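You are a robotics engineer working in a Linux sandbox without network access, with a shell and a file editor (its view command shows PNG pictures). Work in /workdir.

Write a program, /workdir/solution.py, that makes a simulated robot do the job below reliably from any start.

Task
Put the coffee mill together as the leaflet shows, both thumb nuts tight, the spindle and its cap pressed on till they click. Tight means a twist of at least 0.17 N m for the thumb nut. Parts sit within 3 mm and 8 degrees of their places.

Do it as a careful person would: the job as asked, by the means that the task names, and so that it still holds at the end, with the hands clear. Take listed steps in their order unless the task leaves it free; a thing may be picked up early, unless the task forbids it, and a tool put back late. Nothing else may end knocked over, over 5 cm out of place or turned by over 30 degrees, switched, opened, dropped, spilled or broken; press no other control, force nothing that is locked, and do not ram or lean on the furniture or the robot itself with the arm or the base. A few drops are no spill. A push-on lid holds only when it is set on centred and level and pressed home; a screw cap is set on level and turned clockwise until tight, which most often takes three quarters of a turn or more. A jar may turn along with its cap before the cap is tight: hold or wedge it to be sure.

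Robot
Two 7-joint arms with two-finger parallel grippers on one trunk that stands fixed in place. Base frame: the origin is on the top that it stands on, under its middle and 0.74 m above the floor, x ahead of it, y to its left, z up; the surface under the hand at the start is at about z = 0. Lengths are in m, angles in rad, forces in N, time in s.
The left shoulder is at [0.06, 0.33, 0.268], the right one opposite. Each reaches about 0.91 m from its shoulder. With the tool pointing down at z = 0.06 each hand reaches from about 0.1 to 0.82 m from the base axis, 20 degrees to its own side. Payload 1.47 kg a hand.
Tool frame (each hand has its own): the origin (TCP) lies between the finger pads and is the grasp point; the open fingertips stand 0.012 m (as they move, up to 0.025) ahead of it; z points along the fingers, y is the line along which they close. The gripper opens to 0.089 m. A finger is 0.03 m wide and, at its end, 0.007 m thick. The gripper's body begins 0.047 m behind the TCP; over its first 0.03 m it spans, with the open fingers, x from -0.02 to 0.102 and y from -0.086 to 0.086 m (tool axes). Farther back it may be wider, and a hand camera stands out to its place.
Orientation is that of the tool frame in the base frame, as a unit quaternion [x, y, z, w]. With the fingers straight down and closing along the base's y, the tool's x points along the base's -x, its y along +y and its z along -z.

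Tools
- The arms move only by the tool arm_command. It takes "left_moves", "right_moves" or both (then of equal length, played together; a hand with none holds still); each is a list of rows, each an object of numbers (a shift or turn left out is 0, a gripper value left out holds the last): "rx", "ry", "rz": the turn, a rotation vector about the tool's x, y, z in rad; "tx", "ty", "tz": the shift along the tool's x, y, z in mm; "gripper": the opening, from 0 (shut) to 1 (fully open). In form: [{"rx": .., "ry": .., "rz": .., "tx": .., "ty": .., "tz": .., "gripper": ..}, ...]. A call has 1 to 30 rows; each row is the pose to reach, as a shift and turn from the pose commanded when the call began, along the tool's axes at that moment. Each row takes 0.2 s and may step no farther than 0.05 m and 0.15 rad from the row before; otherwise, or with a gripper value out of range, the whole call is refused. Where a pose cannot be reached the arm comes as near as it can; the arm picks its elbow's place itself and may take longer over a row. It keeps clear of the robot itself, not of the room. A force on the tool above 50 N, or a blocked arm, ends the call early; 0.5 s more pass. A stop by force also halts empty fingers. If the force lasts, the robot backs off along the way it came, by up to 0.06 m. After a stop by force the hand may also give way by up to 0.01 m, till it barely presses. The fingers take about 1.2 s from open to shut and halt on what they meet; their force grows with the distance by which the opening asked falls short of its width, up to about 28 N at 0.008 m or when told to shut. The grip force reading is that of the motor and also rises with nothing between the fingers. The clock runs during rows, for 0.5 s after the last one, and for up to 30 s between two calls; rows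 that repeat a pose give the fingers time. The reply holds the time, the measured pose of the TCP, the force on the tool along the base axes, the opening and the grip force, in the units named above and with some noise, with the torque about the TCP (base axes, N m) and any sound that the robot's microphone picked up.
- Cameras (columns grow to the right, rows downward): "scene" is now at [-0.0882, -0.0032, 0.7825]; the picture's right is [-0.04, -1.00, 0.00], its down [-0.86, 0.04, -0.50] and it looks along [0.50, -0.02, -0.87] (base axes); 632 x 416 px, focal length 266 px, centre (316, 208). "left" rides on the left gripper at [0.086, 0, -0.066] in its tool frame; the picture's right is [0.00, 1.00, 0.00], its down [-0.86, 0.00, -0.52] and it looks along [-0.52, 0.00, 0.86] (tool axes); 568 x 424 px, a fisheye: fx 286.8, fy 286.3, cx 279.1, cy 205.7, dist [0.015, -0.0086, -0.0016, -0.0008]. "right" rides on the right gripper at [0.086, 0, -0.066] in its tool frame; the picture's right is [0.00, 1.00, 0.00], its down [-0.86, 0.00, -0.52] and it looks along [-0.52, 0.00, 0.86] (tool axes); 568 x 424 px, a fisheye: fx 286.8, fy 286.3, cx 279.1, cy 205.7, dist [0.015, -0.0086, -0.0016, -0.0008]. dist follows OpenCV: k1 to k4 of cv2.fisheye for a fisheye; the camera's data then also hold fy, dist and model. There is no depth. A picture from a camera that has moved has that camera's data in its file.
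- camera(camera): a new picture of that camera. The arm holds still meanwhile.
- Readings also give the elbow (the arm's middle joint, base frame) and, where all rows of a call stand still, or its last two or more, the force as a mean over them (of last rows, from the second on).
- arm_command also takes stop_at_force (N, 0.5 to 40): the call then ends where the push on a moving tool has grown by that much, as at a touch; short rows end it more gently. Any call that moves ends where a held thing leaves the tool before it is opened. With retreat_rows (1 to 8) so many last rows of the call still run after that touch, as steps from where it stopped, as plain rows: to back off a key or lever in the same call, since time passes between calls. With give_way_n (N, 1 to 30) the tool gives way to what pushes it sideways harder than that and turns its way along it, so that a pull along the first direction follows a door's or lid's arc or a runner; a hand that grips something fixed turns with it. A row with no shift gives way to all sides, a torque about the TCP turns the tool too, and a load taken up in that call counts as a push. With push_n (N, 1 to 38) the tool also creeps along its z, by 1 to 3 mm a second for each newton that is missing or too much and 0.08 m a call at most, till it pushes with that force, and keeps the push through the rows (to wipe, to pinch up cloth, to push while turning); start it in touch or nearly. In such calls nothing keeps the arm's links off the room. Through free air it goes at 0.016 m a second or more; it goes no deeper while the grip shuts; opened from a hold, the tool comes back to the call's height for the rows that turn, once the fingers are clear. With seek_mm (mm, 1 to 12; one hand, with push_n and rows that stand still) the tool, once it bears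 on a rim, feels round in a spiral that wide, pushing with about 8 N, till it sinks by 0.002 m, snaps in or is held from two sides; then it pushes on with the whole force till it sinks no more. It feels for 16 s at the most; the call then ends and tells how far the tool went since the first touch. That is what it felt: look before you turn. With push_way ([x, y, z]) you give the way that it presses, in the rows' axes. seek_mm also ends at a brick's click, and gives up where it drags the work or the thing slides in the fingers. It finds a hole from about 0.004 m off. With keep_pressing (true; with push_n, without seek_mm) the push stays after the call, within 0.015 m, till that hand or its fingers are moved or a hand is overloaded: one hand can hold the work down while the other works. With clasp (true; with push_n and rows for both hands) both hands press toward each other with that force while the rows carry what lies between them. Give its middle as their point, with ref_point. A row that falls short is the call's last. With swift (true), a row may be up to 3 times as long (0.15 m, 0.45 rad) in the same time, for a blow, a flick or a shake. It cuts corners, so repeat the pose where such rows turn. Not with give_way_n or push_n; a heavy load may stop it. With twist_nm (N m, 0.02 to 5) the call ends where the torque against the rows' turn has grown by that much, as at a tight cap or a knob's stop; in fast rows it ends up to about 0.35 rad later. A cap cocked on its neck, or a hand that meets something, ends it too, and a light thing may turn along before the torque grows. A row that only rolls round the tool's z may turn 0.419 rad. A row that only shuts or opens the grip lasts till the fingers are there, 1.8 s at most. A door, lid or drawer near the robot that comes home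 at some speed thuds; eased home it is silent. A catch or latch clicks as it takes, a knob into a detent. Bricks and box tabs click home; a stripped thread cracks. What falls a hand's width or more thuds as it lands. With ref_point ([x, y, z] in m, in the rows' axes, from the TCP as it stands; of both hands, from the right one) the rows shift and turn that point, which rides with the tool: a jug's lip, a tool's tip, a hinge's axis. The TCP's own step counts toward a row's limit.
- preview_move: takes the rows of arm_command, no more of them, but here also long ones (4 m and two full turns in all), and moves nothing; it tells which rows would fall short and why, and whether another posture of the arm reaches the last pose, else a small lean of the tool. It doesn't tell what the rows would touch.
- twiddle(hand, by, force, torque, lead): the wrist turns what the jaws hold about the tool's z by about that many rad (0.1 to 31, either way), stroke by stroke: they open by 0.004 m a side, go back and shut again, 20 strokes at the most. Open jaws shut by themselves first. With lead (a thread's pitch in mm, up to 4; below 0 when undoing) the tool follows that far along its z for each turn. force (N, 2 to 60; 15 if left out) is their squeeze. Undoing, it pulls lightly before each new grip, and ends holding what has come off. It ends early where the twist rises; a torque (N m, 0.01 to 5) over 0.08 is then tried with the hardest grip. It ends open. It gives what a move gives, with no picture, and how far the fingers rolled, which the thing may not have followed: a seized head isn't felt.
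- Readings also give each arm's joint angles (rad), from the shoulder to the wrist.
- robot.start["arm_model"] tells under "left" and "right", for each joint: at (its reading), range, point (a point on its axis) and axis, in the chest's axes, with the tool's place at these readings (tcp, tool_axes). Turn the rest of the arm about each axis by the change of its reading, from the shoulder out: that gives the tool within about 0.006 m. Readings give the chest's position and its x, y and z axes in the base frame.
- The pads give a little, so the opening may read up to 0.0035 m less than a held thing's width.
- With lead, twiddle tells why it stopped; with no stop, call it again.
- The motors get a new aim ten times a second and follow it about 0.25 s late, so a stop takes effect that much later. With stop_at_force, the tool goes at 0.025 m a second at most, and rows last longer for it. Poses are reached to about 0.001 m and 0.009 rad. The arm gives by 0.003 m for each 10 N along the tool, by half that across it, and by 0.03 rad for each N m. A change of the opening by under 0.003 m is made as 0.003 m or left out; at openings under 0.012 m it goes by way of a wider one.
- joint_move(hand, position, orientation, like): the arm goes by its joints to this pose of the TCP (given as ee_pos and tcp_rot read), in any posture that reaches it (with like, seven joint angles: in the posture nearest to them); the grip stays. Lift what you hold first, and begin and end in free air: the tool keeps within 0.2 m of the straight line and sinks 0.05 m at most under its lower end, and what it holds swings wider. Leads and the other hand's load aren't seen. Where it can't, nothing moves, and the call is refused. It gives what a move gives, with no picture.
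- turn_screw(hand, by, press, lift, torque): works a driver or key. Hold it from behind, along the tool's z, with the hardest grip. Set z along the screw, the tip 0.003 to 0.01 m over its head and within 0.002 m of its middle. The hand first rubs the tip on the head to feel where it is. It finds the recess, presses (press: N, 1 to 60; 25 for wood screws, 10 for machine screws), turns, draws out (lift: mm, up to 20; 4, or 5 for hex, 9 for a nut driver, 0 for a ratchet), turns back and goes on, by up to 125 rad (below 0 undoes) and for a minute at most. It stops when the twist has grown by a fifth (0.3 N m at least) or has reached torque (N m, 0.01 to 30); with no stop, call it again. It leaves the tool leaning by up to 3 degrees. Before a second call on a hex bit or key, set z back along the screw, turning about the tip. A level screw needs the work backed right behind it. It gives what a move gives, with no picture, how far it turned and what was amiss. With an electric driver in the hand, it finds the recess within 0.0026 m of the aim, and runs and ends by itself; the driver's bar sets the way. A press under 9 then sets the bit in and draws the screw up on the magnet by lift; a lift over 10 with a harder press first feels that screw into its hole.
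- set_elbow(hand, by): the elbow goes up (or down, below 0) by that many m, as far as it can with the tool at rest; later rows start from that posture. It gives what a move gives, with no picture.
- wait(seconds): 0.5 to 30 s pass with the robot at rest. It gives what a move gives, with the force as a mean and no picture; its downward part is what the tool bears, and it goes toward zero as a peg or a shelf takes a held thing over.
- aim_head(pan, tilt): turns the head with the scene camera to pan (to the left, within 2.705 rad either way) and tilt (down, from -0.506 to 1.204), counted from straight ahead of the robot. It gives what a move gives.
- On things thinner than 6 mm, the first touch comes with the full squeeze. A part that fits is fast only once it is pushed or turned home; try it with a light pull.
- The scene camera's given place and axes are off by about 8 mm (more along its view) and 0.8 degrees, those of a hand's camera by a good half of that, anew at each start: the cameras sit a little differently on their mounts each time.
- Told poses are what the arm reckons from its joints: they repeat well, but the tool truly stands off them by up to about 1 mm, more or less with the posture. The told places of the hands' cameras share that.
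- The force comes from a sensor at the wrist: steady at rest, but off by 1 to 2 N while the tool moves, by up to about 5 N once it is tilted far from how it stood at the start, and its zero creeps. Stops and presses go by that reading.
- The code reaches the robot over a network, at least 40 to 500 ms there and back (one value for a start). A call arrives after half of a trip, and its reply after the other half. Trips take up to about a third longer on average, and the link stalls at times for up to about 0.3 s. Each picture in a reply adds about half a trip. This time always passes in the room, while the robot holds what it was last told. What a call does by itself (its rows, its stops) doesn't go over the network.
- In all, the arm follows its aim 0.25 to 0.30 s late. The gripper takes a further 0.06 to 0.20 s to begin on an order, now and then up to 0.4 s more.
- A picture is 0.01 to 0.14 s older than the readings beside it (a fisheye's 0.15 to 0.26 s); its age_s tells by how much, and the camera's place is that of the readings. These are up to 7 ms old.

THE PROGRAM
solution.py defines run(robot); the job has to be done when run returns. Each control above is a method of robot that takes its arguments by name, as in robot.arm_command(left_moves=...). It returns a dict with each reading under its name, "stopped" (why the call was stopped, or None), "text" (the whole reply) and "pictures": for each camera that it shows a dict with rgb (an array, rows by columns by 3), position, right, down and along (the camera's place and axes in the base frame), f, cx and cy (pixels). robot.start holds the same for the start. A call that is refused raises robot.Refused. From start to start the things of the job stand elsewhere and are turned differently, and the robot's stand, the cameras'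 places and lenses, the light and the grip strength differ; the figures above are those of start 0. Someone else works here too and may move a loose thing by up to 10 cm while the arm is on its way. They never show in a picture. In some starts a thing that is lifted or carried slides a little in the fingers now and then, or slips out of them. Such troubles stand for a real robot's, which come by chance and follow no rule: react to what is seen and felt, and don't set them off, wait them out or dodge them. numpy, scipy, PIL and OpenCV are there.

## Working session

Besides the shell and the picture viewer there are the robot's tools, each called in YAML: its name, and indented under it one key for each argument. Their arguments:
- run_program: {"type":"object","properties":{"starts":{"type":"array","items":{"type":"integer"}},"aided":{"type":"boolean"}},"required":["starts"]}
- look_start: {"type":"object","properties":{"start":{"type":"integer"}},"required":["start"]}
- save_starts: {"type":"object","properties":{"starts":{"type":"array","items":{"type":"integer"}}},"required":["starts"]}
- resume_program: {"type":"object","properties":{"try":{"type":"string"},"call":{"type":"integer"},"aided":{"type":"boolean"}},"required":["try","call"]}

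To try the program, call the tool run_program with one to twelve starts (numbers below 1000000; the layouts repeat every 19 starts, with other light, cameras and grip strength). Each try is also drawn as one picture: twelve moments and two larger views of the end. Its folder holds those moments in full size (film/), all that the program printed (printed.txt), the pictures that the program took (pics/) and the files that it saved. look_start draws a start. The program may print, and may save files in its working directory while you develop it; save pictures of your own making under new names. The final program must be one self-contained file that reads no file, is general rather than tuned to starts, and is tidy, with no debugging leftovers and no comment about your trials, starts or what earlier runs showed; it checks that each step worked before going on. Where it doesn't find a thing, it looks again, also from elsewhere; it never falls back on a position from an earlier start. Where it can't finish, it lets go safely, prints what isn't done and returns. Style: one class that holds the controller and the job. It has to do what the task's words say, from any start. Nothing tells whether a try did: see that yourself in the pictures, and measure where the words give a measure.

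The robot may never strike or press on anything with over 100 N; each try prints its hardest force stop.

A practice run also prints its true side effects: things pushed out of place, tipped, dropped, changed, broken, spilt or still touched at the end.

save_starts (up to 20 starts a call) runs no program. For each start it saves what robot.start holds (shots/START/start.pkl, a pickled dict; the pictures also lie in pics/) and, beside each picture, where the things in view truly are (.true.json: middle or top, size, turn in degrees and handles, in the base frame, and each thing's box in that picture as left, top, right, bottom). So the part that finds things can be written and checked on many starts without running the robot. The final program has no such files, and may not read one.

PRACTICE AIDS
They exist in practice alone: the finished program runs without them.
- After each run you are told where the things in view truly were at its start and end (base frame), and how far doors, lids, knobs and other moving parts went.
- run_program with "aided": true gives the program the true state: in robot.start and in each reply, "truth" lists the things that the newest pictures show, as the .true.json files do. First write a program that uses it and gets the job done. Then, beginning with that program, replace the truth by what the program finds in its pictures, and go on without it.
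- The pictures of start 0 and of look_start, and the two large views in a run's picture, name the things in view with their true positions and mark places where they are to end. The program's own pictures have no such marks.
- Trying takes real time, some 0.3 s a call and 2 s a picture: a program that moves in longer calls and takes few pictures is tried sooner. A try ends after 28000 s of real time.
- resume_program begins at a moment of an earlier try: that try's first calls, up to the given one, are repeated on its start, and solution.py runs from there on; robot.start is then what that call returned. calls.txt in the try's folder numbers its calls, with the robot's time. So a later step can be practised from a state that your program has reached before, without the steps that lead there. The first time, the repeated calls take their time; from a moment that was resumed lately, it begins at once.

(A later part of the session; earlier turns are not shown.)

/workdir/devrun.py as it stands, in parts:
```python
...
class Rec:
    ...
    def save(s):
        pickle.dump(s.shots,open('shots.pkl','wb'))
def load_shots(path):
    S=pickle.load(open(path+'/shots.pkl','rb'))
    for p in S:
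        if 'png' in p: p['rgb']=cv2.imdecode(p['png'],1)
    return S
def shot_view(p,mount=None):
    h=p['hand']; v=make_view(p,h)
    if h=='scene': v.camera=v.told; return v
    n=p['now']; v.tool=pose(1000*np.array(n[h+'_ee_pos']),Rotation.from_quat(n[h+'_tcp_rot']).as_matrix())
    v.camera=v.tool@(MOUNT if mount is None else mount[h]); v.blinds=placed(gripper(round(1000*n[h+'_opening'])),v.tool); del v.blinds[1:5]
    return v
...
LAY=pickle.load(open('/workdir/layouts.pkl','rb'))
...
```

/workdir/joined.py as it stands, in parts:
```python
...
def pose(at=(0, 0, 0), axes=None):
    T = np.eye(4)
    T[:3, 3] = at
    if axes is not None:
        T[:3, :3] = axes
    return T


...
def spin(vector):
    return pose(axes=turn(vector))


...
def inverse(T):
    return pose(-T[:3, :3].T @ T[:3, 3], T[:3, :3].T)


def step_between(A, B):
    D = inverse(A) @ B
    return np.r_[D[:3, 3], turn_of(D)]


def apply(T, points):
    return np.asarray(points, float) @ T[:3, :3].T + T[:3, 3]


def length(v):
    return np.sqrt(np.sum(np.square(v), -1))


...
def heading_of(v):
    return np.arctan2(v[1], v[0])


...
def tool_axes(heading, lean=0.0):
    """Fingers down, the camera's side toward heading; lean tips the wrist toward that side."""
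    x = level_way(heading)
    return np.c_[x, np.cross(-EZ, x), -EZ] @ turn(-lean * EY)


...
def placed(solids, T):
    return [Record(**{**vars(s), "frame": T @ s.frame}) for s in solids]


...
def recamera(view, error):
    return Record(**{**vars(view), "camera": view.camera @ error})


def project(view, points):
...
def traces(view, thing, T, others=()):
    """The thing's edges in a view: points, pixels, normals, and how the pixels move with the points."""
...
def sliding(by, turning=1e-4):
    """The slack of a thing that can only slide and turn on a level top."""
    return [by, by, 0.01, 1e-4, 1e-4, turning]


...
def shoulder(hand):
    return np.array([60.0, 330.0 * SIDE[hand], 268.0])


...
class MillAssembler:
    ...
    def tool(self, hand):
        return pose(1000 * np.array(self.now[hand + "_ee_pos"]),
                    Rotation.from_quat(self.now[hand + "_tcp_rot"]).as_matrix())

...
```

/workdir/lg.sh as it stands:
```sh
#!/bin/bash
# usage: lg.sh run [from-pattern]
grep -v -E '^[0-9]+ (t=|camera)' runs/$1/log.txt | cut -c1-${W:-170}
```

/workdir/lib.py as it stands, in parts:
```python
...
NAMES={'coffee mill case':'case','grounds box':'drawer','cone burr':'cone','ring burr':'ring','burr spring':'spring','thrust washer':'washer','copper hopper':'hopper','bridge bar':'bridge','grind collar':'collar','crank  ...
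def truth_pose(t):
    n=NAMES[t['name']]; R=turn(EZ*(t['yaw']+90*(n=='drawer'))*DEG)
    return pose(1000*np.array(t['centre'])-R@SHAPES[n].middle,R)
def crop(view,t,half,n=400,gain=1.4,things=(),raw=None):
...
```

View /workdir/v/a.png

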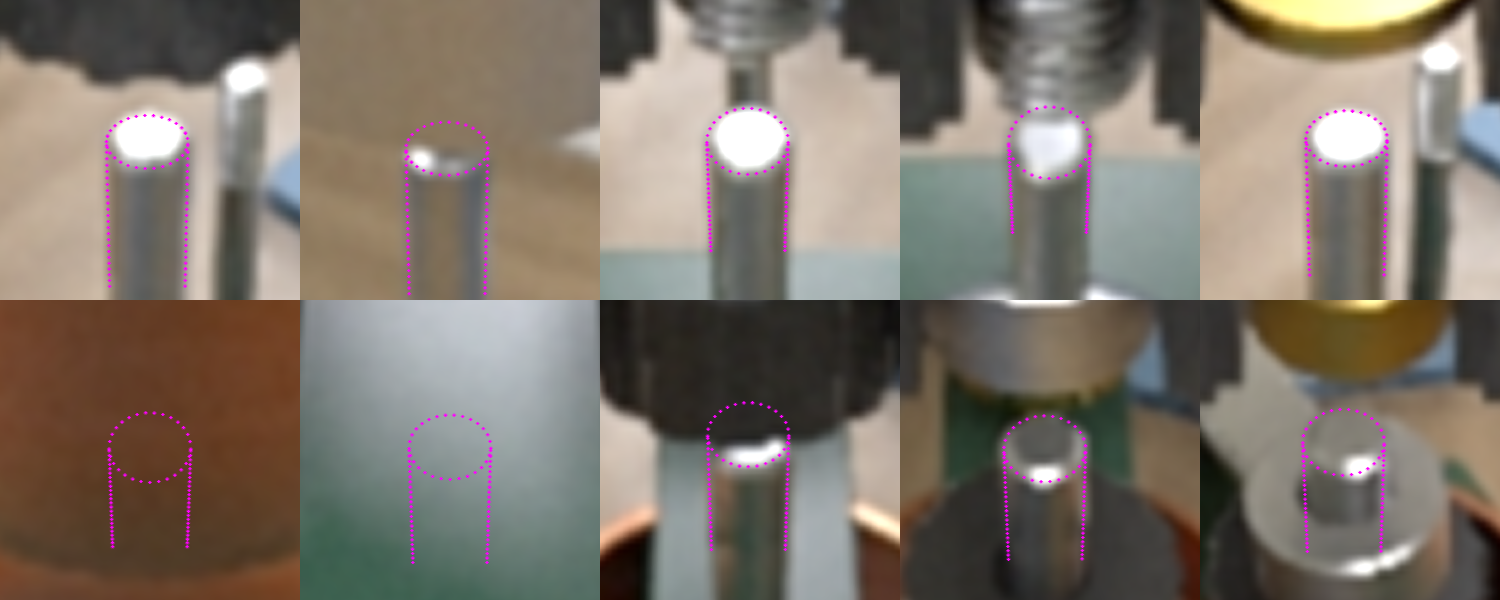

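```bash
cd /workdir && cat > t_bias.py <<'E'
from devrun import *
import sys,collections
D=collections.defaultdict(list)
for run in sys.argv[1:]:
    try: S=load_shots('runs/'+run)
    except Exception as e: continue
    for i,p in enumerate(S):
        c=p.get('ctx')
        if not c or p['hand']=='scene' or p['tag']=='survey' or not p['truth']: continue
        v=shot_view(p,c['mount']); v.wood=c['wood'][p['hand']]; h=c['held'][p['hand']]
        R=tool_axes(heading_of(v.tool[:3,0]))
        if v.tool[2,2]>-0.95: continue
        for t in p['truth']:
            k=NAMES.get(t['name'])
            if not k or t['tilt']>0: continue
            T=truth_pose(t); loc=apply(inverse(v.tool),T[:3,3])
            if length(loc[:2])>(25 if k!='case' else 50) : continue
            if k!='case' and T[2,3]>20: continue
            T[2,3]={'spindle':8,'spring':8,'washer':16,'bridge':16}.get(k,8*round(T[2,3]/8))
            others=[s for n,b in c['built'].items() for s in placed(SHAPES[b.kind].solids,c['case']@b.pose)] if k=='case' else []
            if k=='case' and h: others+=placed(SHAPES[h.kind].solids,v.tool@h.hold)
            f=fit([v],SHAPES[k],T,sliding(2,1e-4 if SHAPES[k].round else 0.02),(4,3,2),others)
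            D['case' if k=='case' else 'held' if h else 'locate',k].append(((f.pose[:3,3]-T[:3,3])@R)[:2])
    del S
for key in sorted(D):
    a=np.array(D[key]); print(key,len(a),a.mean(0),a.std(0))
for g in ('held','locate'):
    a=np.concatenate([v for k,v in D.items() if k[0]==g]); print(g,a.mean(0),a.std(0),np.median(a,0))
E
python3 t_bias.py 018_start{5,6,7,8,13,14}
```

```text
('case', 'case') 73 [ 0.06 -0.08] [0.39 0.43]
('held', 'bridge') 3 [-0.44  0.27] [0.32 0.49]
('held', 'cap') 2 [-0.97 -0.33] [0.4  0.04]
('held', 'collar') 1 [-1.35 -0.19] [0. 0.]
('held', 'cone') 4 [-1.09  0.07] [0.5  0.39]
('held', 'drawer') 7 [-0.73  0.39] [0.6 0.4]
('held', 'grip') 2 [-0.29  0.08] [0.86 0.34]
('held', 'hopper') 10 [-1.88  0.58] [0.35 0.25]
('held', 'nut') 4 [-0.67  0.18] [0.46 0.59]
('held', 'ring') 4 [-0.95 -0.29] [0.24 0.21]
('held', 'spindle') 4 [-0.52  0.14] [0.48 0.38]
('held', 'spring') 4 [0.59 0.09] [0.74 0.41]
('held', 'washer') 4 [-0.62  0.44] [0.86 0.35]
('locate', 'bridge') 3 [-0.1   0.04] [0.26 0.49]
('locate', 'cap') 2 [-0.33  0.11] [0.1  0.15]
('locate', 'collar') 3 [-0.13 -0.24] [0.36 0.31]
('locate', 'cone') 11 [-0.38 -0.03] [0.58 0.53]
('locate', 'drawer') 7 [-0.76  0.38] [0.53 0.38]
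('locate', 'grip') 2 [-0.28 -0.03] [0.74 0.17]
('locate', 'hopper') 10 [-1.26  0.21] [0.24 0.22]
('locate', 'nut') 5 [-0.21  0.14] [0.38 0.42]
('locate', 'ring') 4 [ 0.42 -0.26] [0.46 0.22]
('locate', 'spindle') 4 [0.24 0.  ] [0.38 0.53]
('locate', 'spring') 4 [0.38 0.  ] [0.46 0.73]
('locate', 'washer') 4 [0.11 0.56] [0.44 0.62]
held [-0.86  0.23] [0.85 0.46] [-0.93  0.24]
locate [-0.35  0.1 ] [0.69 0.49] [-0.24  0.06]
```

```bash
cd /workdir && cat > t_bias2.py <<'E'
from devrun import *
import sys,collections
rows=[]
for run in sys.argv[1:]:
    try: S=load_shots('runs/'+run)
    except Exception as e: continue
    for i,p in enumerate(S):
        c=p.get('ctx')
        if not c or p['hand']=='scene' or p['tag']=='survey' or not p['truth']: continue
        v=shot_view(p,c['mount']); v.wood=c['wood'][p['hand']]; h=c['held'][p['hand']]
        R=tool_axes(heading_of(v.tool[:3,0]))
        if v.tool[2,2]>-0.85: continue
        for t in p['truth']:
            k=NAMES.get(t['name'])
            if not k or t['tilt']>0: continue
            T=truth_pose(t); loc=apply(inverse(v.tool),T[:3,3])
            if length(loc[:2])>(25 if k!='case' else 70) : continue
            if k!='case' and T[2,3]>20: continue
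            T[2,3]={'spindle':8,'spring':8,'washer':16,'bridge':16}.get(k,8*round(T[2,3]/8))
            others=[s for n,b in c['built'].items() for s in placed(SHAPES[b.kind].solids,c['case']@b.pose)] if k=='case' else []
            if k=='case' and h: others+=placed(SHAPES[h.kind].solids,v.tool@h.hold)
            f=fit([v],SHAPES[k],T,sliding(2,1e-4 if SHAPES[k].round else 0.02),(4,3,2),others)
            x=((f.pose[:3,3]-T[:3,3])@R)[0]
            # sensitivities to camera shifts along its own y,z and turn about x
            tr=traces(v,SHAPES[k],f.pose,others); a=tr.across@R[:,0]
            sens=[]
            for e in (pose((0,1,0)),pose((0,0,1)),spin((0.005,0,0))):
                d=((project(v,tr.points)-project(recamera(v,e),tr.points))*tr.normals).sum(1); sens.append(a@d/(a@a))
            rows.append((run,p['hand'],'case' if k=='case' else 'held' if h else 'locate',k,x,*sens))
    del S
pickle.dump(rows,open('v/bias.pkl','wb'))
E
python3 t_bias2.py 018_start{5,6,7,8,13,14}; python3 - <<'E'
import pickle,numpy as np,collections
np.set_printoptions(precision=2,suppress=True)
rows=pickle.load(open('/workdir/v/bias.pkl','rb')); rows=[r for r in rows if r[3]!='spring']
n=collections.Counter((r[0],r[2],r[3]) for r in rows)
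w=np.array([1/np.sqrt(n[r[0],r[2],r[3]]) * (2 if r[3]=='case' else 1) for r in rows])
x=np.array([r[4] for r in rows]); A=np.array([r[5:] for r in rows])
for cols in ([1],[0,2],[1,2],[0,1],[0,1,2]):
    s=np.linalg.lstsq(A[:,cols]*w[:,None],-x*w,rcond=None)[0]; res=x+A[:,cols]@s
    print(cols,s,np.sqrt(np.mean((res*w)**2)/np.mean(w*w)))
for key in sorted({r[2:4] for r in rows}):
    m=np.array([r[2:4]==key for r in rows]); print(key,m.sum(),round(x[m].mean(),2),round(res[m].mean(),2),A[m].mean(0))
E
```

```text
[1] [1.2] 0.694187624751706
[0, 2] [-0.97 -0.85] 0.6081261716509894
[1, 2] [1.23 0.34] 0.602969131794208
[0, 1] [-0.28  0.96] 0.5950596021305472
[0, 1, 2] [-0.49  0.76 -0.27] 0.5932181086252568
('case', 'case') 78 0.06 -0.07 [-0.96 -0.38  1.2 ]
('held', 'bridge') 3 -0.44 -0.09 [-1.14 -0.06  0.63]
('held', 'cap') 2 -0.97 -0.35 [-1.31  0.24  0.81]
('held', 'collar') 1 -1.35 -0.71 [-1.35  0.27  0.88]
('held', 'cone') 4 -1.09 -0.21 [-1.83  0.41  1.23]
('held', 'crank') 1 -0.5 -0.23 [-1.28 -0.34  0.41]
('held', 'drawer') 7 -0.73 -0.3 [-1.18  0.01  0.63]
('held', 'grip') 3 -0.24 0.54 [-1.59  0.34  0.95]
('held', 'hopper') 10 -1.88 -1.05 [-1.62  0.39  0.98]
('held', 'nut') 4 -0.67 -0.05 [-1.28  0.26  0.79]
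('held', 'ring') 4 -0.95 -0.17 [-1.72  0.31  1.13]
('held', 'spindle') 4 -0.52 0.42 [-1.53  0.59  0.96]
('held', 'washer') 5 -0.64 0.08 [-1.58  0.26  0.96]
('locate', 'bridge') 3 -0.1 0.07 [-1.07 -0.16  0.9 ]
('locate', 'cap') 2 -0.33 -0.05 [-1.14 -0.04  0.95]
('locate', 'collar') 4 -0.26 -0.0 [-1.14 -0.03  1.05]
('locate', 'cone') 11 -0.38 -0.15 [-1.22 -0.08  1.14]
('locate', 'drawer') 7 -0.76 -0.54 [-1.1  -0.12  0.88]
('locate', 'grip') 3 -0.05 0.25 [-1.23 -0.06  0.97]
('locate', 'hopper') 10 -1.26 -0.91 [-1.29 -0.01  1.04]
('locate', 'nut') 5 -0.21 0.09 [-1.13 -0.01  0.94]
('locate', 'ring') 4 0.42 0.68 [-1.31 -0.12  1.1 ]
('locate', 'spindle') 4 0.24 0.65 [-1.22  0.08  0.94]
('locate', 'washer') 4 0.11 0.38 [-1.18 -0.08  0.96]
```

```bash
cd /workdir && cat > t_crank.py <<'E'
from devrun import *
import sys
ims=[]
for run in sys.argv[1:]:
    S=load_shots('runs/'+run); print(run); vs=[]
    for i,p in enumerate(S):
        c=p.get('ctx')
        if not c or p['hand']=='scene' or p['tag'] not in('crank','cap','grip'): continue
        v=shot_view(p,{h:m@pose((0,-.3,1)) for h,m in c['mount'].items()}); v.wood=c['wood'][p['hand']]; h=c['held'][p['hand']]
        tr=[t for t in p['truth'] if t['name']=='crank arm' and t['centre'][2]>0.14]
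        if not tr or h and h.kind=='crank' or length(v.tool[:2,3]-c['case'][:2,3])>120: continue
        T=c['case']@(c['built']['crank'].pose if 'crank' in c['built'] else STEPS['crank'].pose)
        others=placed(SHAPES[h.kind].solids,v.tool@h.hold) if h else []
        f=fit([v],SHAPES['crank'],T,[.3,.3,.5,.02,.05,.08],(5,3,2),others); vs.append(v)
        print(i,p['tag'],h and h.kind,step_between(T,f.pose)*[1,1,1,57,57,57],round(f.support,2),f.count,tr[0]['tilt'],tr[0]['centre'],round(tr[0]['yaw']-heading_of(T[:3,0])/DEG,1))
        ims.append(crop(v,apply(T,[55,0,10]),40,400,things=[(SHAPES['crank'],f.pose)]))
save('v/a.png',ims,4)
E
python3 t_crank.py 018_start8 018_start7
```

```text
018_start8
82 crank None [-0.1   0.2   0.32  0.79  0.87  0.03] 0.42 237 6 [0.169, 0.102, 0.158] 0.2
85 cap cap [ 0.11  0.1   0.21 -0.28  3.3  -0.28] 0.59 99 6 [0.169, 0.102, 0.158] 0.1
86 cap None [ 0.   -0.16 -0.14  0.08  2.6   0.56] 0.51 175 3 [0.169, 0.101, 0.159] 0.2
89 grip grip [-0.03 -0.07  0.05  0.93  1.52 -0.14] 0.44 214 3 [0.169, 0.101, 0.159] 0.2
90 grip None [-0.06 -0.19 -0.14 -0.09  0.39  0.82] 0.17 185 6 [0.172, 0.102, 0.158] -3.8
018_start7
79 crank None [ 0.18  0.45  0.46 -0.2   3.61  0.47] 0.58 258 6 [0.336, 0.031, 0.158] -0.3
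82 cap cap [ 0.16 -0.18  0.5  -0.19  3.1   0.19] 0.5 95 6 [0.336, 0.031, 0.158] -0.7
83 cap None [ 0.16 -0.03  0.31 -0.24  1.42  0.09] 0.45 102 2 [0.335, 0.031, 0.159] -0.2
86 grip grip [-0.1  -0.12  0.12 -0.59  0.31 -0.01] 0.55 113 2 [0.335, 0.031, 0.159] -0.2
87 grip None [ 0.01 -0.06  0.06 -0.07  0.49 -0.25] 0.22 117 6 [0.335, 0.03, 0.158] -3.4
```

View /workdir/v/a.png

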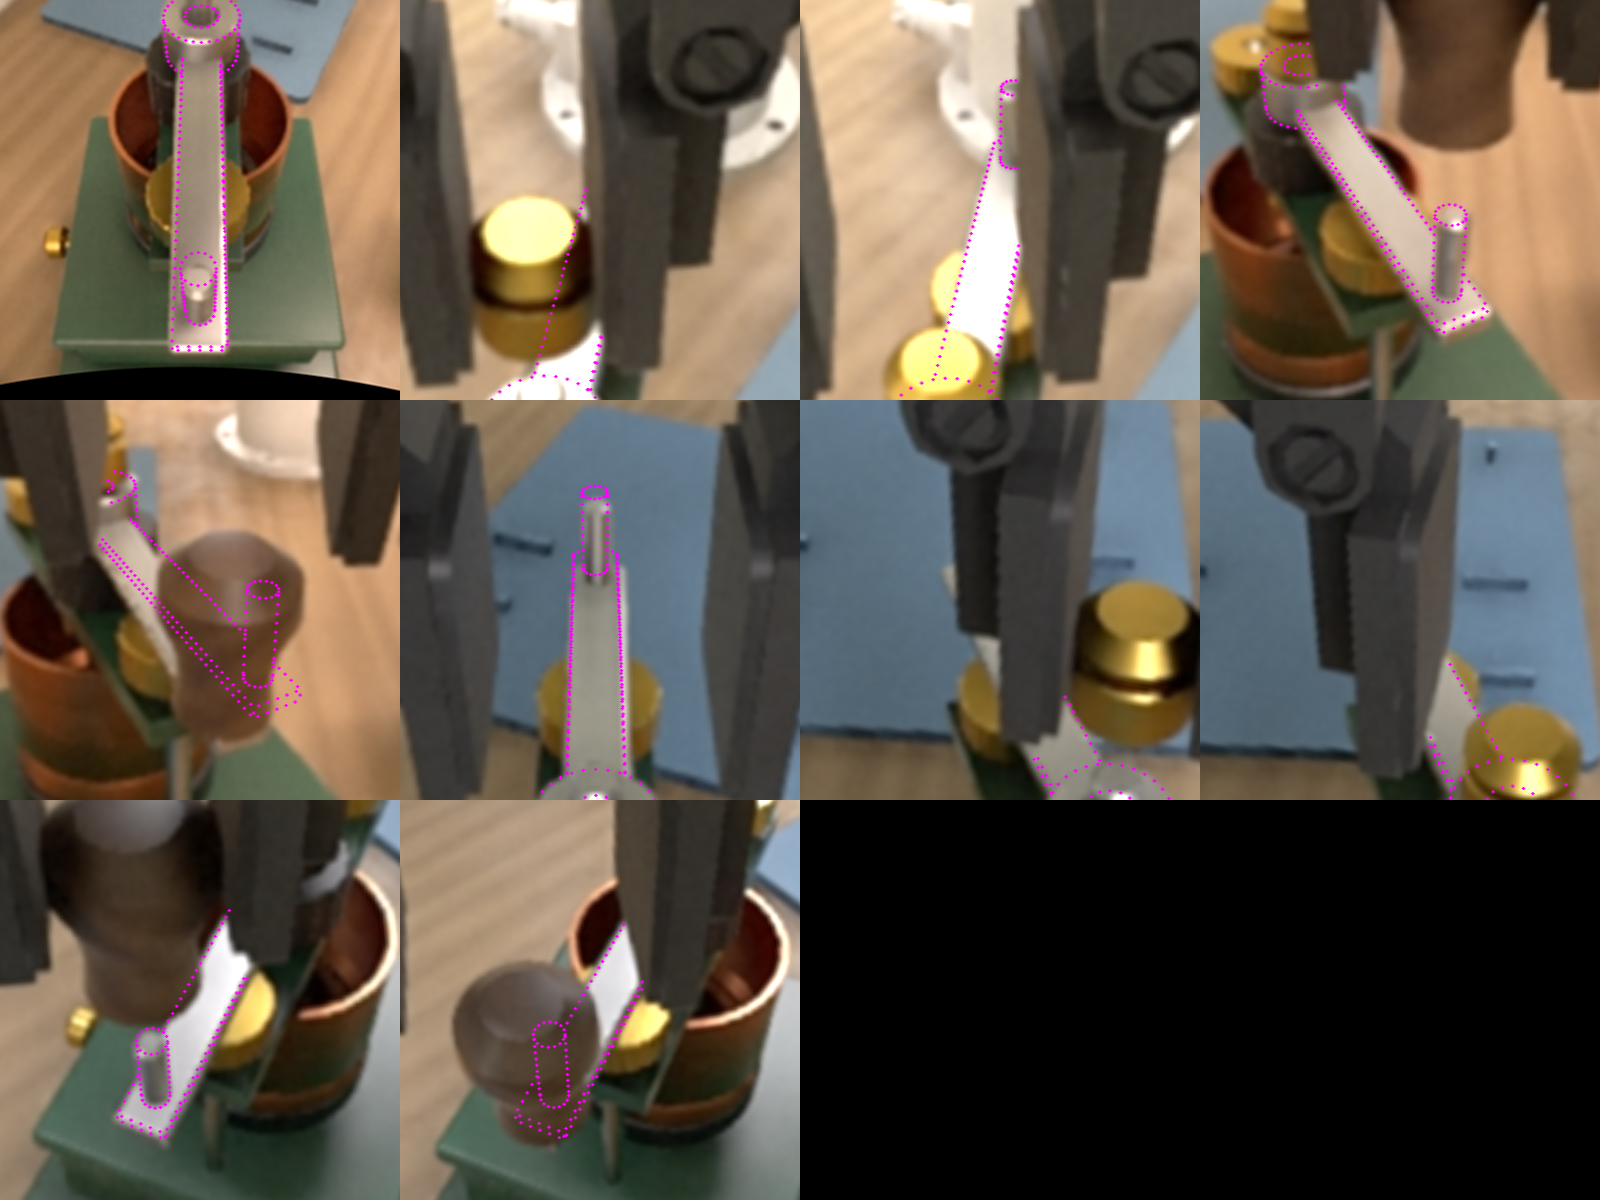

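```bash
cd /workdir && for r in 018_start8 018_start5; do grep -E '^[0-9]+ t=' runs/$r/log.txt | grep -B1 -A3 -E "push_n': 1[048]" | sed -E "s/'push_way': \[[^]]*\], //" | cut -c1-230; echo; done
```

```text
147 t=335.0 arm_command left {'stop_at_force': 4.0, 'rows': 5, 'last': {'tx': -0.44, 'ty': -0.23, 'tz': 17.69}} p [185.9, 67.0, 150.7] F [0.2, -0.1, 0.7] M [-0.02, 0.06, -0.01] o 8.1 g 27.8 stopped in row 5 (left hand): the force 
148 t=336.7 arm_command left {'push_n': 10, 'rows': 4, 'last': {}} p [186.9, 66.1, 150.4] F [-0.8, 1.3, 9.6] M [0.07, 0.12, 0.0] o 8.1 g 27.6 
149 t=338.4 arm_command left {'push_n': 14, 'rows': 4, 'last': {}} p [187.3, 65.1, 150.0] F [-0.2, 1.0, 12.9] M [0.12, 0.05, 0.0] o 8.1 g 27.7 
150 t=340.2 arm_command left {'push_n': 18, 'rows': 4, 'last': {}} p [187.0, 65.2, 149.0] F [-2.3, 4.9, 18.6] M [0.11, 0.02, -0.01] o 8.1 g 28.2 heard: snap
151 t=343.0 arm_command left {'rows': 1, 'last': {'gripper': 0.19}} p [185.2, 67.6, 148.6] F [0.0, -0.1, 0.0] M [0.01, 0.02, 0.0] o 16.7 g 0.1 
152 t=344.3 arm_command left {'rows': 2, 'last': {'tx': -0.02, 'ty': -0.05, 'tz': -25.0}} p [185.7, 67.2, 165.2] F [0.2, 0.2, 0.1] M [-0.03, 0.03, 0.0] o 16.7 g 0.0 
155 t=350.9 arm_command left {'rows': 1, 'last': {'gripper': 0.36}} p [185.7, 67.2, 165.0] F [0.3, 0.4, -0.2] M [-0.05, 0.04, 0.0] o 31.6 g 0.1 

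172 t=322.5 arm_command left {'stop_at_force': 4.0, 'rows': 5, 'last': {'tx': 0.58, 'ty': 0.74, 'tz': 17.49}} p [343.4, -89.3, 149.7] F [-0.7, 0.4, 0.8] M [-0.04, -0.09, 0.0] o 8.1 g 28.4 stopped in row 5 (left hand): the force on
173 t=324.2 arm_command left {'push_n': 10, 'rows': 4, 'last': {}} p [343.8, -90.4, 149.5] F [-2.6, 2.0, 9.8] M [0.13, 0.03, 0.01] o 8.1 g 27.6 
174 t=325.9 arm_command left {'push_n': 14, 'rows': 4, 'last': {}} p [344.0, -90.9, 149.4] F [-3.3, 1.8, 12.8] M [0.1, 0.1, 0.0] o 8.1 g 28.0 
175 t=327.6 arm_command left {'push_n': 18, 'rows': 4, 'last': {}} p [343.6, -90.4, 148.4] F [-5.3, 7.6, 18.0] M [0.02, 0.09, 0.01] o 8.1 g 27.4 heard: snap
176 t=330.9 arm_command left {'rows': 1, 'last': {'gripper': 0.19}} p [343.3, -87.7, 148.4] F [-0.4, 0.4, -0.1] M [-0.06, -0.07, 0.01] o 16.8 g 0.0 
177 t=332.2 arm_command left {'rows': 2, 'last': {'tx': 0.07, 'tz': -25.0}} p [343.2, -89.0, 163.3] F [-0.5, 0.3, 0.2] M [-0.03, -0.09, 0.0] o 16.8 g 0.0 
180 t=339.5 arm_command left {'rows': 1, 'last': {'gripper': 0.36}} p [343.2, -89.0, 163.4] F [-0.4, 0.4, -0.1] M [-0.04, -0.07, -0.01] o 31.6 g 0.0 
```

```bash
cd /workdir && for r in 018_start5 018_start13 018_start6; do ./lg.sh $r | grep -E '^  (in |in hand|case|pushed|  TRUE)|^drawer' | awk '/spindle/{exit}{print}' | head -24; echo; done
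```

```text
drawer | drawer True left 0 16 0 1.2
    TRUE hold drawer [ 0.21 -0.09  0.07] tilt 11 11.1 
    TRUE hold drawer [-0.46  0.73 -0.58] tilt 1 0.3 
  in hand [-1.45 -0.06  0.66  0.49 -0.  ] [-1.32 -0.11  0.86  0.49 -0.  ] [0.77 0.77]
  case [-1.06 -0.56 -0.09] 0.57
  in [-46.23  -0.49  -0.37] [ 0.   1.2 -0.3]
    TRUE hold drawer [1.01 0.49 0.23] tilt 0 0.2 
  in hand [ 0.24 -0.04  0.21 -0.05 -0.  ] [ 0.31 -0.05  0.26 -0.08 -0.  ] [0.77 0.77]
  case [-0.08 -0.09 -0.08] 0.57
  in [-45.74   0.02  -1.13] [-0.2  1.3 -0.4]
    TRUE hold drawer [ 0.72 -0.38  0.81] tilt 0 0.3 
  in hand [-0.54  0.02 -0.48 -0.36 -0.  ] [-0.57  0.02 -0.55 -0.37 -0.  ] [0.85 0.86]
drawer | drawer True right 0 16 0 1.0
    TRUE hold drawer [ 1.01 -0.66 -0.06] tilt 0 0.3 
    TRUE hold drawer [0.85 0.17 0.08] tilt 0 0.1 
  in hand [-0.58  0.38  0.44 -0.43 -0.  ] [ 0.21  0.39  0.93 -0.83 -0.  ] [0.77 0.75]
  case [ 0.45  0.55 -0.1 ] 0.65
  in [-50.33   0.7   -0.27] [-0.6  0.9 -0.9]
    TRUE hold drawer [ 0.92  0.08 -0.26] tilt 0 0.1 
  in hand [ 0.68  0.02  0.35 -0.37 -0.  ] [ 0.79  0.04  0.46 -0.44 -0.  ] [0.76 0.76]
  case [-0.61  0.19  0.3 ] 0.56
  in [0.11 0.18 0.4 ] [-0.4 -0.1 -0.6]
  pushed -0.3 [-0.7 -0.1 -0.2]

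drawer | grip False right 0 19 0 1.4
    TRUE hold grip [-0.58  0.61 -0.5 ] tilt 0 0.3 
    TRUE hold grip [ 0.86  0.36 -0.6 ] tilt 0 0.2 
  in hand [-0.51 -0.28 -0.66 -0.09  0.  ] [-1.29 -0.24 -1.68 -0.37  0.  ] [0.93 0.94]
drawer | drawer True left 0 16 0 0.7
    TRUE hold drawer [0.6  0.25 0.05] tilt 0 0.4 
    TRUE hold drawer [ 0.15 -0.08 -0.08] tilt 0 0.1 
  in hand [-0.    0.32  0.49 -0.71  0.  ] [-0.12  0.31  0.67 -0.73  0.  ] [0.78 0.77]
  case [-0.17  0.41  0.2 ] 0.46
  in [55.35 -0.   -0.91] [0.2 0.3 0.7]
    TRUE hold drawer [-0.37  0.02  0.1 ] tilt 1 0.1 
  in hand [-0.06  0.03  0.18 -0.02 -0.  ] [-0.15  0.02  0.29  0.01  0.  ] [0.78 0.78]
  case [-0.3   0.22  0.14] 0.49
  in [46.39 -0.76 -1.08] [ 0.6 -0.3  0. ]
    TRUE hold drawer [0.51 0.02 0.5 ] tilt 0 0.7 
  in hand [ 0.59  0.07 -0.09  0.69 -0.  ] [ 0.14  0.1   0.11  1.22 -0.  ] [0.75 0.76]
drawer | drawer True left 0 16 0 0.8
    TRUE hold drawer [0.52 0.19 0.04] tilt 0 0.2 
    TRUE hold drawer [ 1.29 -0.36  0.07] tilt 0 0.2 
  in hand [-0.48  0.42  0.35 -0.8   0.  ] [-0.53  0.4   0.48 -0.89  0.  ] [0.79 0.78]
  case [-0.4   0.37  0.2 ] 0.59
  in [54.62 -0.23 -0.89] [0.1 0.2 0.5]
    TRUE hold drawer [ 0.26 -0.46  0.33] tilt 1 0.2 
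  in hand [-0.02  0.03  0.08 -0.04 -0.  ] [-0.02  0.01  0.94  0.89  0.  ] [0.79 0.8 ]

drawer | drawer True right 0 16 0 1.1
    TRUE hold drawer [ 0.01 -0.24  0.34] tilt 6 5.2 
    TRUE hold drawer [ 0.52 -0.62  0.08] tilt 0 0.3 
  in hand [-0.51 -0.06  0.16  0.57  0.  ] [ 0.73 -0.22  0.85 -0.46 -0.  ] [0.83 0.84]
  case [1.2  0.22 0.03] 0.57
  in [-50.02  -0.8   -0.99] [-1.3  0.1 -0.8]
    TRUE hold drawer [ 1.   -0.15 -0.45] tilt 1 0.2 
  in hand [-0.06  0.03 -0.01 -0.04  0.  ] [ 1.21 -0.17  0.72 -1.1  -0.  ] [0.83 0.84]
  case [-0.03  0.41  0.18] 0.61
  in [-50.06  -0.95  -0.15] [-1.1  0.  -1. ]
    TRUE hold drawer [ 1.55 -0.58 -0.34] tilt 1 0.6 
  in hand [ 0.42 -0.21  0.41 -0.81  0.  ] [ 0.56 -0.3   0.57 -0.97 -0.  ] [0.88 0.87]
drawer | drawer True right 0 16 0 0.9
    TRUE hold drawer [ 0.89 -0.63  0.  ] tilt 0 0.0 
    TRUE hold drawer [ 0.13 -0.85 -0.67] tilt 0 0.2 
  in hand [-0.34 -0.11  0.35  0.73 -0.  ] [ 0.98 -0.22  1.14 -0.35 -0.  ] [0.85 0.83]
  case [-0.17 -0.04  0.03] 0.63
  in [-49.86   0.38  -0.88] [-1.3 -0.6 -1. ]
    TRUE hold drawer [-0.04 -0.75  0.02] tilt 1 0.2 
  in hand [-0.05  0.03  0.18 -0.5  -0.  ] [ 0.03  0.03  0.2  -0.59 -0.  ] [0.83 0.83]
  case [ 0.01  0.14 -0.01] 0.59
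  in [-50.49  -0.37  -0.52] [-1.6 -0.2 -0.9]
    TRUE hold drawer [ 0.52 -0.23 -0.12] tilt 1 0.2 
  in hand [ 0.32 -0.1   0.29 -0.58  0.  ] [ 0.6  -0.23  0.49 -0.84 -0.  ] [0.88 0.88]
```

```bash
cd /workdir && cat t_keep.py; ls runs/019_start0; cat t_why.py t_plan.py; grep -h -E "REFUSED|out of reach" runs/018_*/log.txt | sed -E "s/.* g [0-9.]+ //" | sed -E 's/[0-9.]+/N/g' | sort | uniq -c
```

```text
from devrun import *
import re
o=pickle.load(open('runs/019_start0/prev.pkl','rb'))
tools,balls,radii=arm_frames('right',rest_joints('right'))
arm=body([tube((-r,r),r,'robot',frame=pose(at)) for at,r in zip(balls[0],radii)],60)
OB={'own':FRAME[0],'ocol':FRAME[1],'mast':FRAME[2],'oarm':arm,'ohand':moved(hand_body(89),tools[0])}
rows=[]
for e in o:
    t=e['text']; g=re.search(r'\(row (\d+): ([^;]*); short by ([\d.]+) m and ([\d.]+) rad;? ?([^)]*)',t)
    op=round(1000*e['now']['left_opening'])
    if g:
        k=int(g[1])-1; d=unit(e['poses'][-1][:3,3]-e['T'][:3,3]); T=shifted(e['poses'][k],-d*1000*float(g[3])); why=g[2]
    else: T=e['poses'][-1]; why='free'
    gaps={n:clearance(hand_body(op),[T],[b],120) for n,b in OB.items()}
    n=min(gaps,key=gaps.get)
    # nearest hand point
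    P=apply(T,hand_body(op).points); j=np.argmax(depth_in_any(OB[n].solids,P))
    q=postures('left',T); 
    rows.append((why,n,round(gaps[n]),op,hand_body(op).points[j].round(),T[:3,3].round(),P[j].round(),len(q),g[3] if g else ''))
for r in sorted(rows,key=lambda r:(r[0],r[1],r[2])):
    if r[0]!='free' or r[2]<25: print(r[0][-12:],*r[1:])
calls.txt
film
film.png
log.txt
pics
prev.pkl
printed.txt
solution.py
from devrun import *
import sys
S=load_shots('runs/013_start0')
def world(s):
    m=MillAssembler(Fake(S[0]['now'])); lf=[t['centre'] for t in LAY[s] if 'leaflet' in t['name']]
    lf=np.array(lf[0])*1000 if lf else np.array([610,0,0])
    m.place_room(pose((lf[0]-275,lf[1],0)),pose((lf[0]-94,lf[1],0))); truth_world(m,s); m.case=truth_pose(lay(s,'case')[0])
    for p in m.loose:
        p.level=True; p.sure=True
        if p.tilt>60: p.pose=pose(middle_of(p),turn(EY*p.tilt*DEG))@pose(-SHAPES[p.kind].middle)
    return m
def topview(m,name='v/a.png',extra=()):
    im=np.full((900,1300,3),255,np.uint8)
    def px(p): return (int(650-p[1]),int(760-p[0]))
    for o in [*m.fixtures,*FRAME,*m.mill(),*extra]:
        for p in o.points: cv2.circle(im,px(p),1,(120,120,120),-1)
    for q in m.loose:
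        for p in moved(part_body(q.kind),q.pose).points: cv2.circle(im,px(p),1,(0,0,200),-1)
        cv2.putText(im,q.kind,px(q.pose[:3,3]+[15,0,0]),0,.4,(200,0,0),1)
    for p in apply(m.table,SHAPES['table'].points): cv2.circle(im,px(p),1,(0,150,0),-1)
    if m.case is not None:
        for T in m.drawer_path():
            for p in moved(part_body('drawer'),T).points: cv2.circle(im,px(p),0,(0,150,150),-1)
    return im
if __name__=='__main__':
    ims=[cv2.resize(topview(world(s)),(975,675),interpolation=cv2.INTER_AREA) for s in (2,18,17)]
    m=world(14); restore(m,'runs/018_start14/state_drawer.pkl'); ims.append(cv2.resize(topview(m),(975,675),interpolation=cv2.INTER_AREA))
    save('v/a.png',[i[...,::-1] for i in ims],2)
from devrun import *
import sys
S=load_shots('runs/013_start0')
LEAF={0:(600,-50)}
for s in map(int,sys.argv[1:]):
    m=MillAssembler(Fake(S[0]['now'])); lf=[t['centre'] for t in LAY[s] if 'leaflet' in t['name']]
    lf=np.array(lf[0])*1000 if lf else np.array([610,0,0])
    m.place_room(pose((lf[0]-275,lf[1],0)),pose((lf[0]-94,lf[1],0))); truth_world(m,s); m.case=truth_pose(lay(s,'case')[0]); out=[]; t0=time.time()
    for p in m.loose:
        p.level=True; p.sure=True
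        if p.tilt>60: p.pose=pose(middle_of(p),turn(EY*p.tilt*DEG))@pose(-SHAPES[p.kind].middle)
    for name,st in STEPS.items():
        for k in range(6):
            part=[p for p in m.loose if p.kind==st.kind][0]
            mv,p,final=m.next_move(name,part)
            if not p: out.append(f'**{name}:{mv.kind} NONE**'); break
            if not final or p.cost>3.2: out.append(f"{name}:{mv.kind}{'' if final else '>aside'} {p.hand[0]} {p.grip.lean} {p.cost:.1f}")
            if final: break
            mv.pose=shifted(p.site.pose@p.place.turn,-3*EZ)
        m.loose=[p for p in m.loose if p is not part]; m.built[name]=Record(kind=st.kind,pose=st.pose)
    print(s,round(time.time()-t0),out,flush=True)
      1 REFUSED arm_command row N steps farther than a row can; nothing moved
     43 REFUSED joint_move it found no way there; nothing moved
      5 left hand out of reach, approached as far as the arm can: row N (row N: the arm would meet the other arm; short by N m and N rad)
      4 right hand out of reach, approached as far as the arm can: row N (row N: the arm would meet the other arm; short by N m and N rad)
```

```bash
cd /workdir && python3 - <<'E'
from devrun import *
for s in range(19):
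    out=[]
    for t in LAY[s]:
        k=NAMES.get(t['name'])
        if not k: continue
        c=1000*np.array(t['centre']); d=[length((c-shoulder(h))[:2]) for h in HANDS]; dm=length(c[:2])
        if min(d)<190 or dm<200 or k=='case' or min(d)>560: out.append(f"{k}({c[0]:.0f},{c[1]:.0f}) d{min(d):.0f}"+(f" m{dm:.0f}" if dm<200 else ''))
    print(s,' '.join(out))
E
```

```text
0 case(284,-33) d372 hopper(180,239) d151 grip(224,-293) d168 nut(632,-347) d572
1 case(266,98) d310 washer(222,374) d168 collar(93,-75) d257 m119 crank(195,-38) d322 m199 grip(171,-263) d130
2 case(295,-52) d364 drawer(132,72) d268 m150
3 case(340,14) d422 hopper(199,271) d151 nut(204,-232) d174
4 case(257,-63) d332 grip(184,-199) d180
5 case(343,-89) d372 collar(663,-422) d610 grip(183,-395) d139 nut(197,-208) d183
6 case(283,23) d379 cone(212,262) d167 hopper(189,456) d180
7 case(322,65) d373
8 case(185,68) d290 m197 drawer(29,186) d147 m188 washer(210,300) d153 hopper(176,416) d144 crank(139,-163) d185 grip(238,-392) d188
9 case(254,117) d288 cone(177,478) d189 washer(210,350) d151 hopper(65,217) d113 crank(116,-31) d304 m120 grip(196,-2) d355 m196
10 case(342,95) d367 drawer(227,263) d180 nut(605,-198) d561
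11 case(261,-125) d287 cone(68,97) d233 m118 hopper(231,273) d180 nut(163,-213) d156
12 case(220,100) d280 spring(247,300) d189 washer(210,350) d151 hopper(-3,219) d128 collar(190,-1) d354 m190 crank(206,-249) d167 grip(235,-337) d175 nut(106,-217) d122
13 case(316,-64) d369 crank(210,-343) d151 nut(111,-186) d153
14 case(294,-12) d395 drawer(214,343) d155 nut(136,-145) d200 m199 nut(135,-253) d107
15 case(178,4) d347 m178 ring(191,453) d180 washer(210,250) d170
16 case(242,-1) d376 hopper(78,160) d171 m178
17 case(344,34) d410 hopper(184,190) d187 nut(229,-369) d173 nut(152,-86) d261 m175
18 case(310,32) d389 collar(176,-343) d117 grip(138,-224) d132
```

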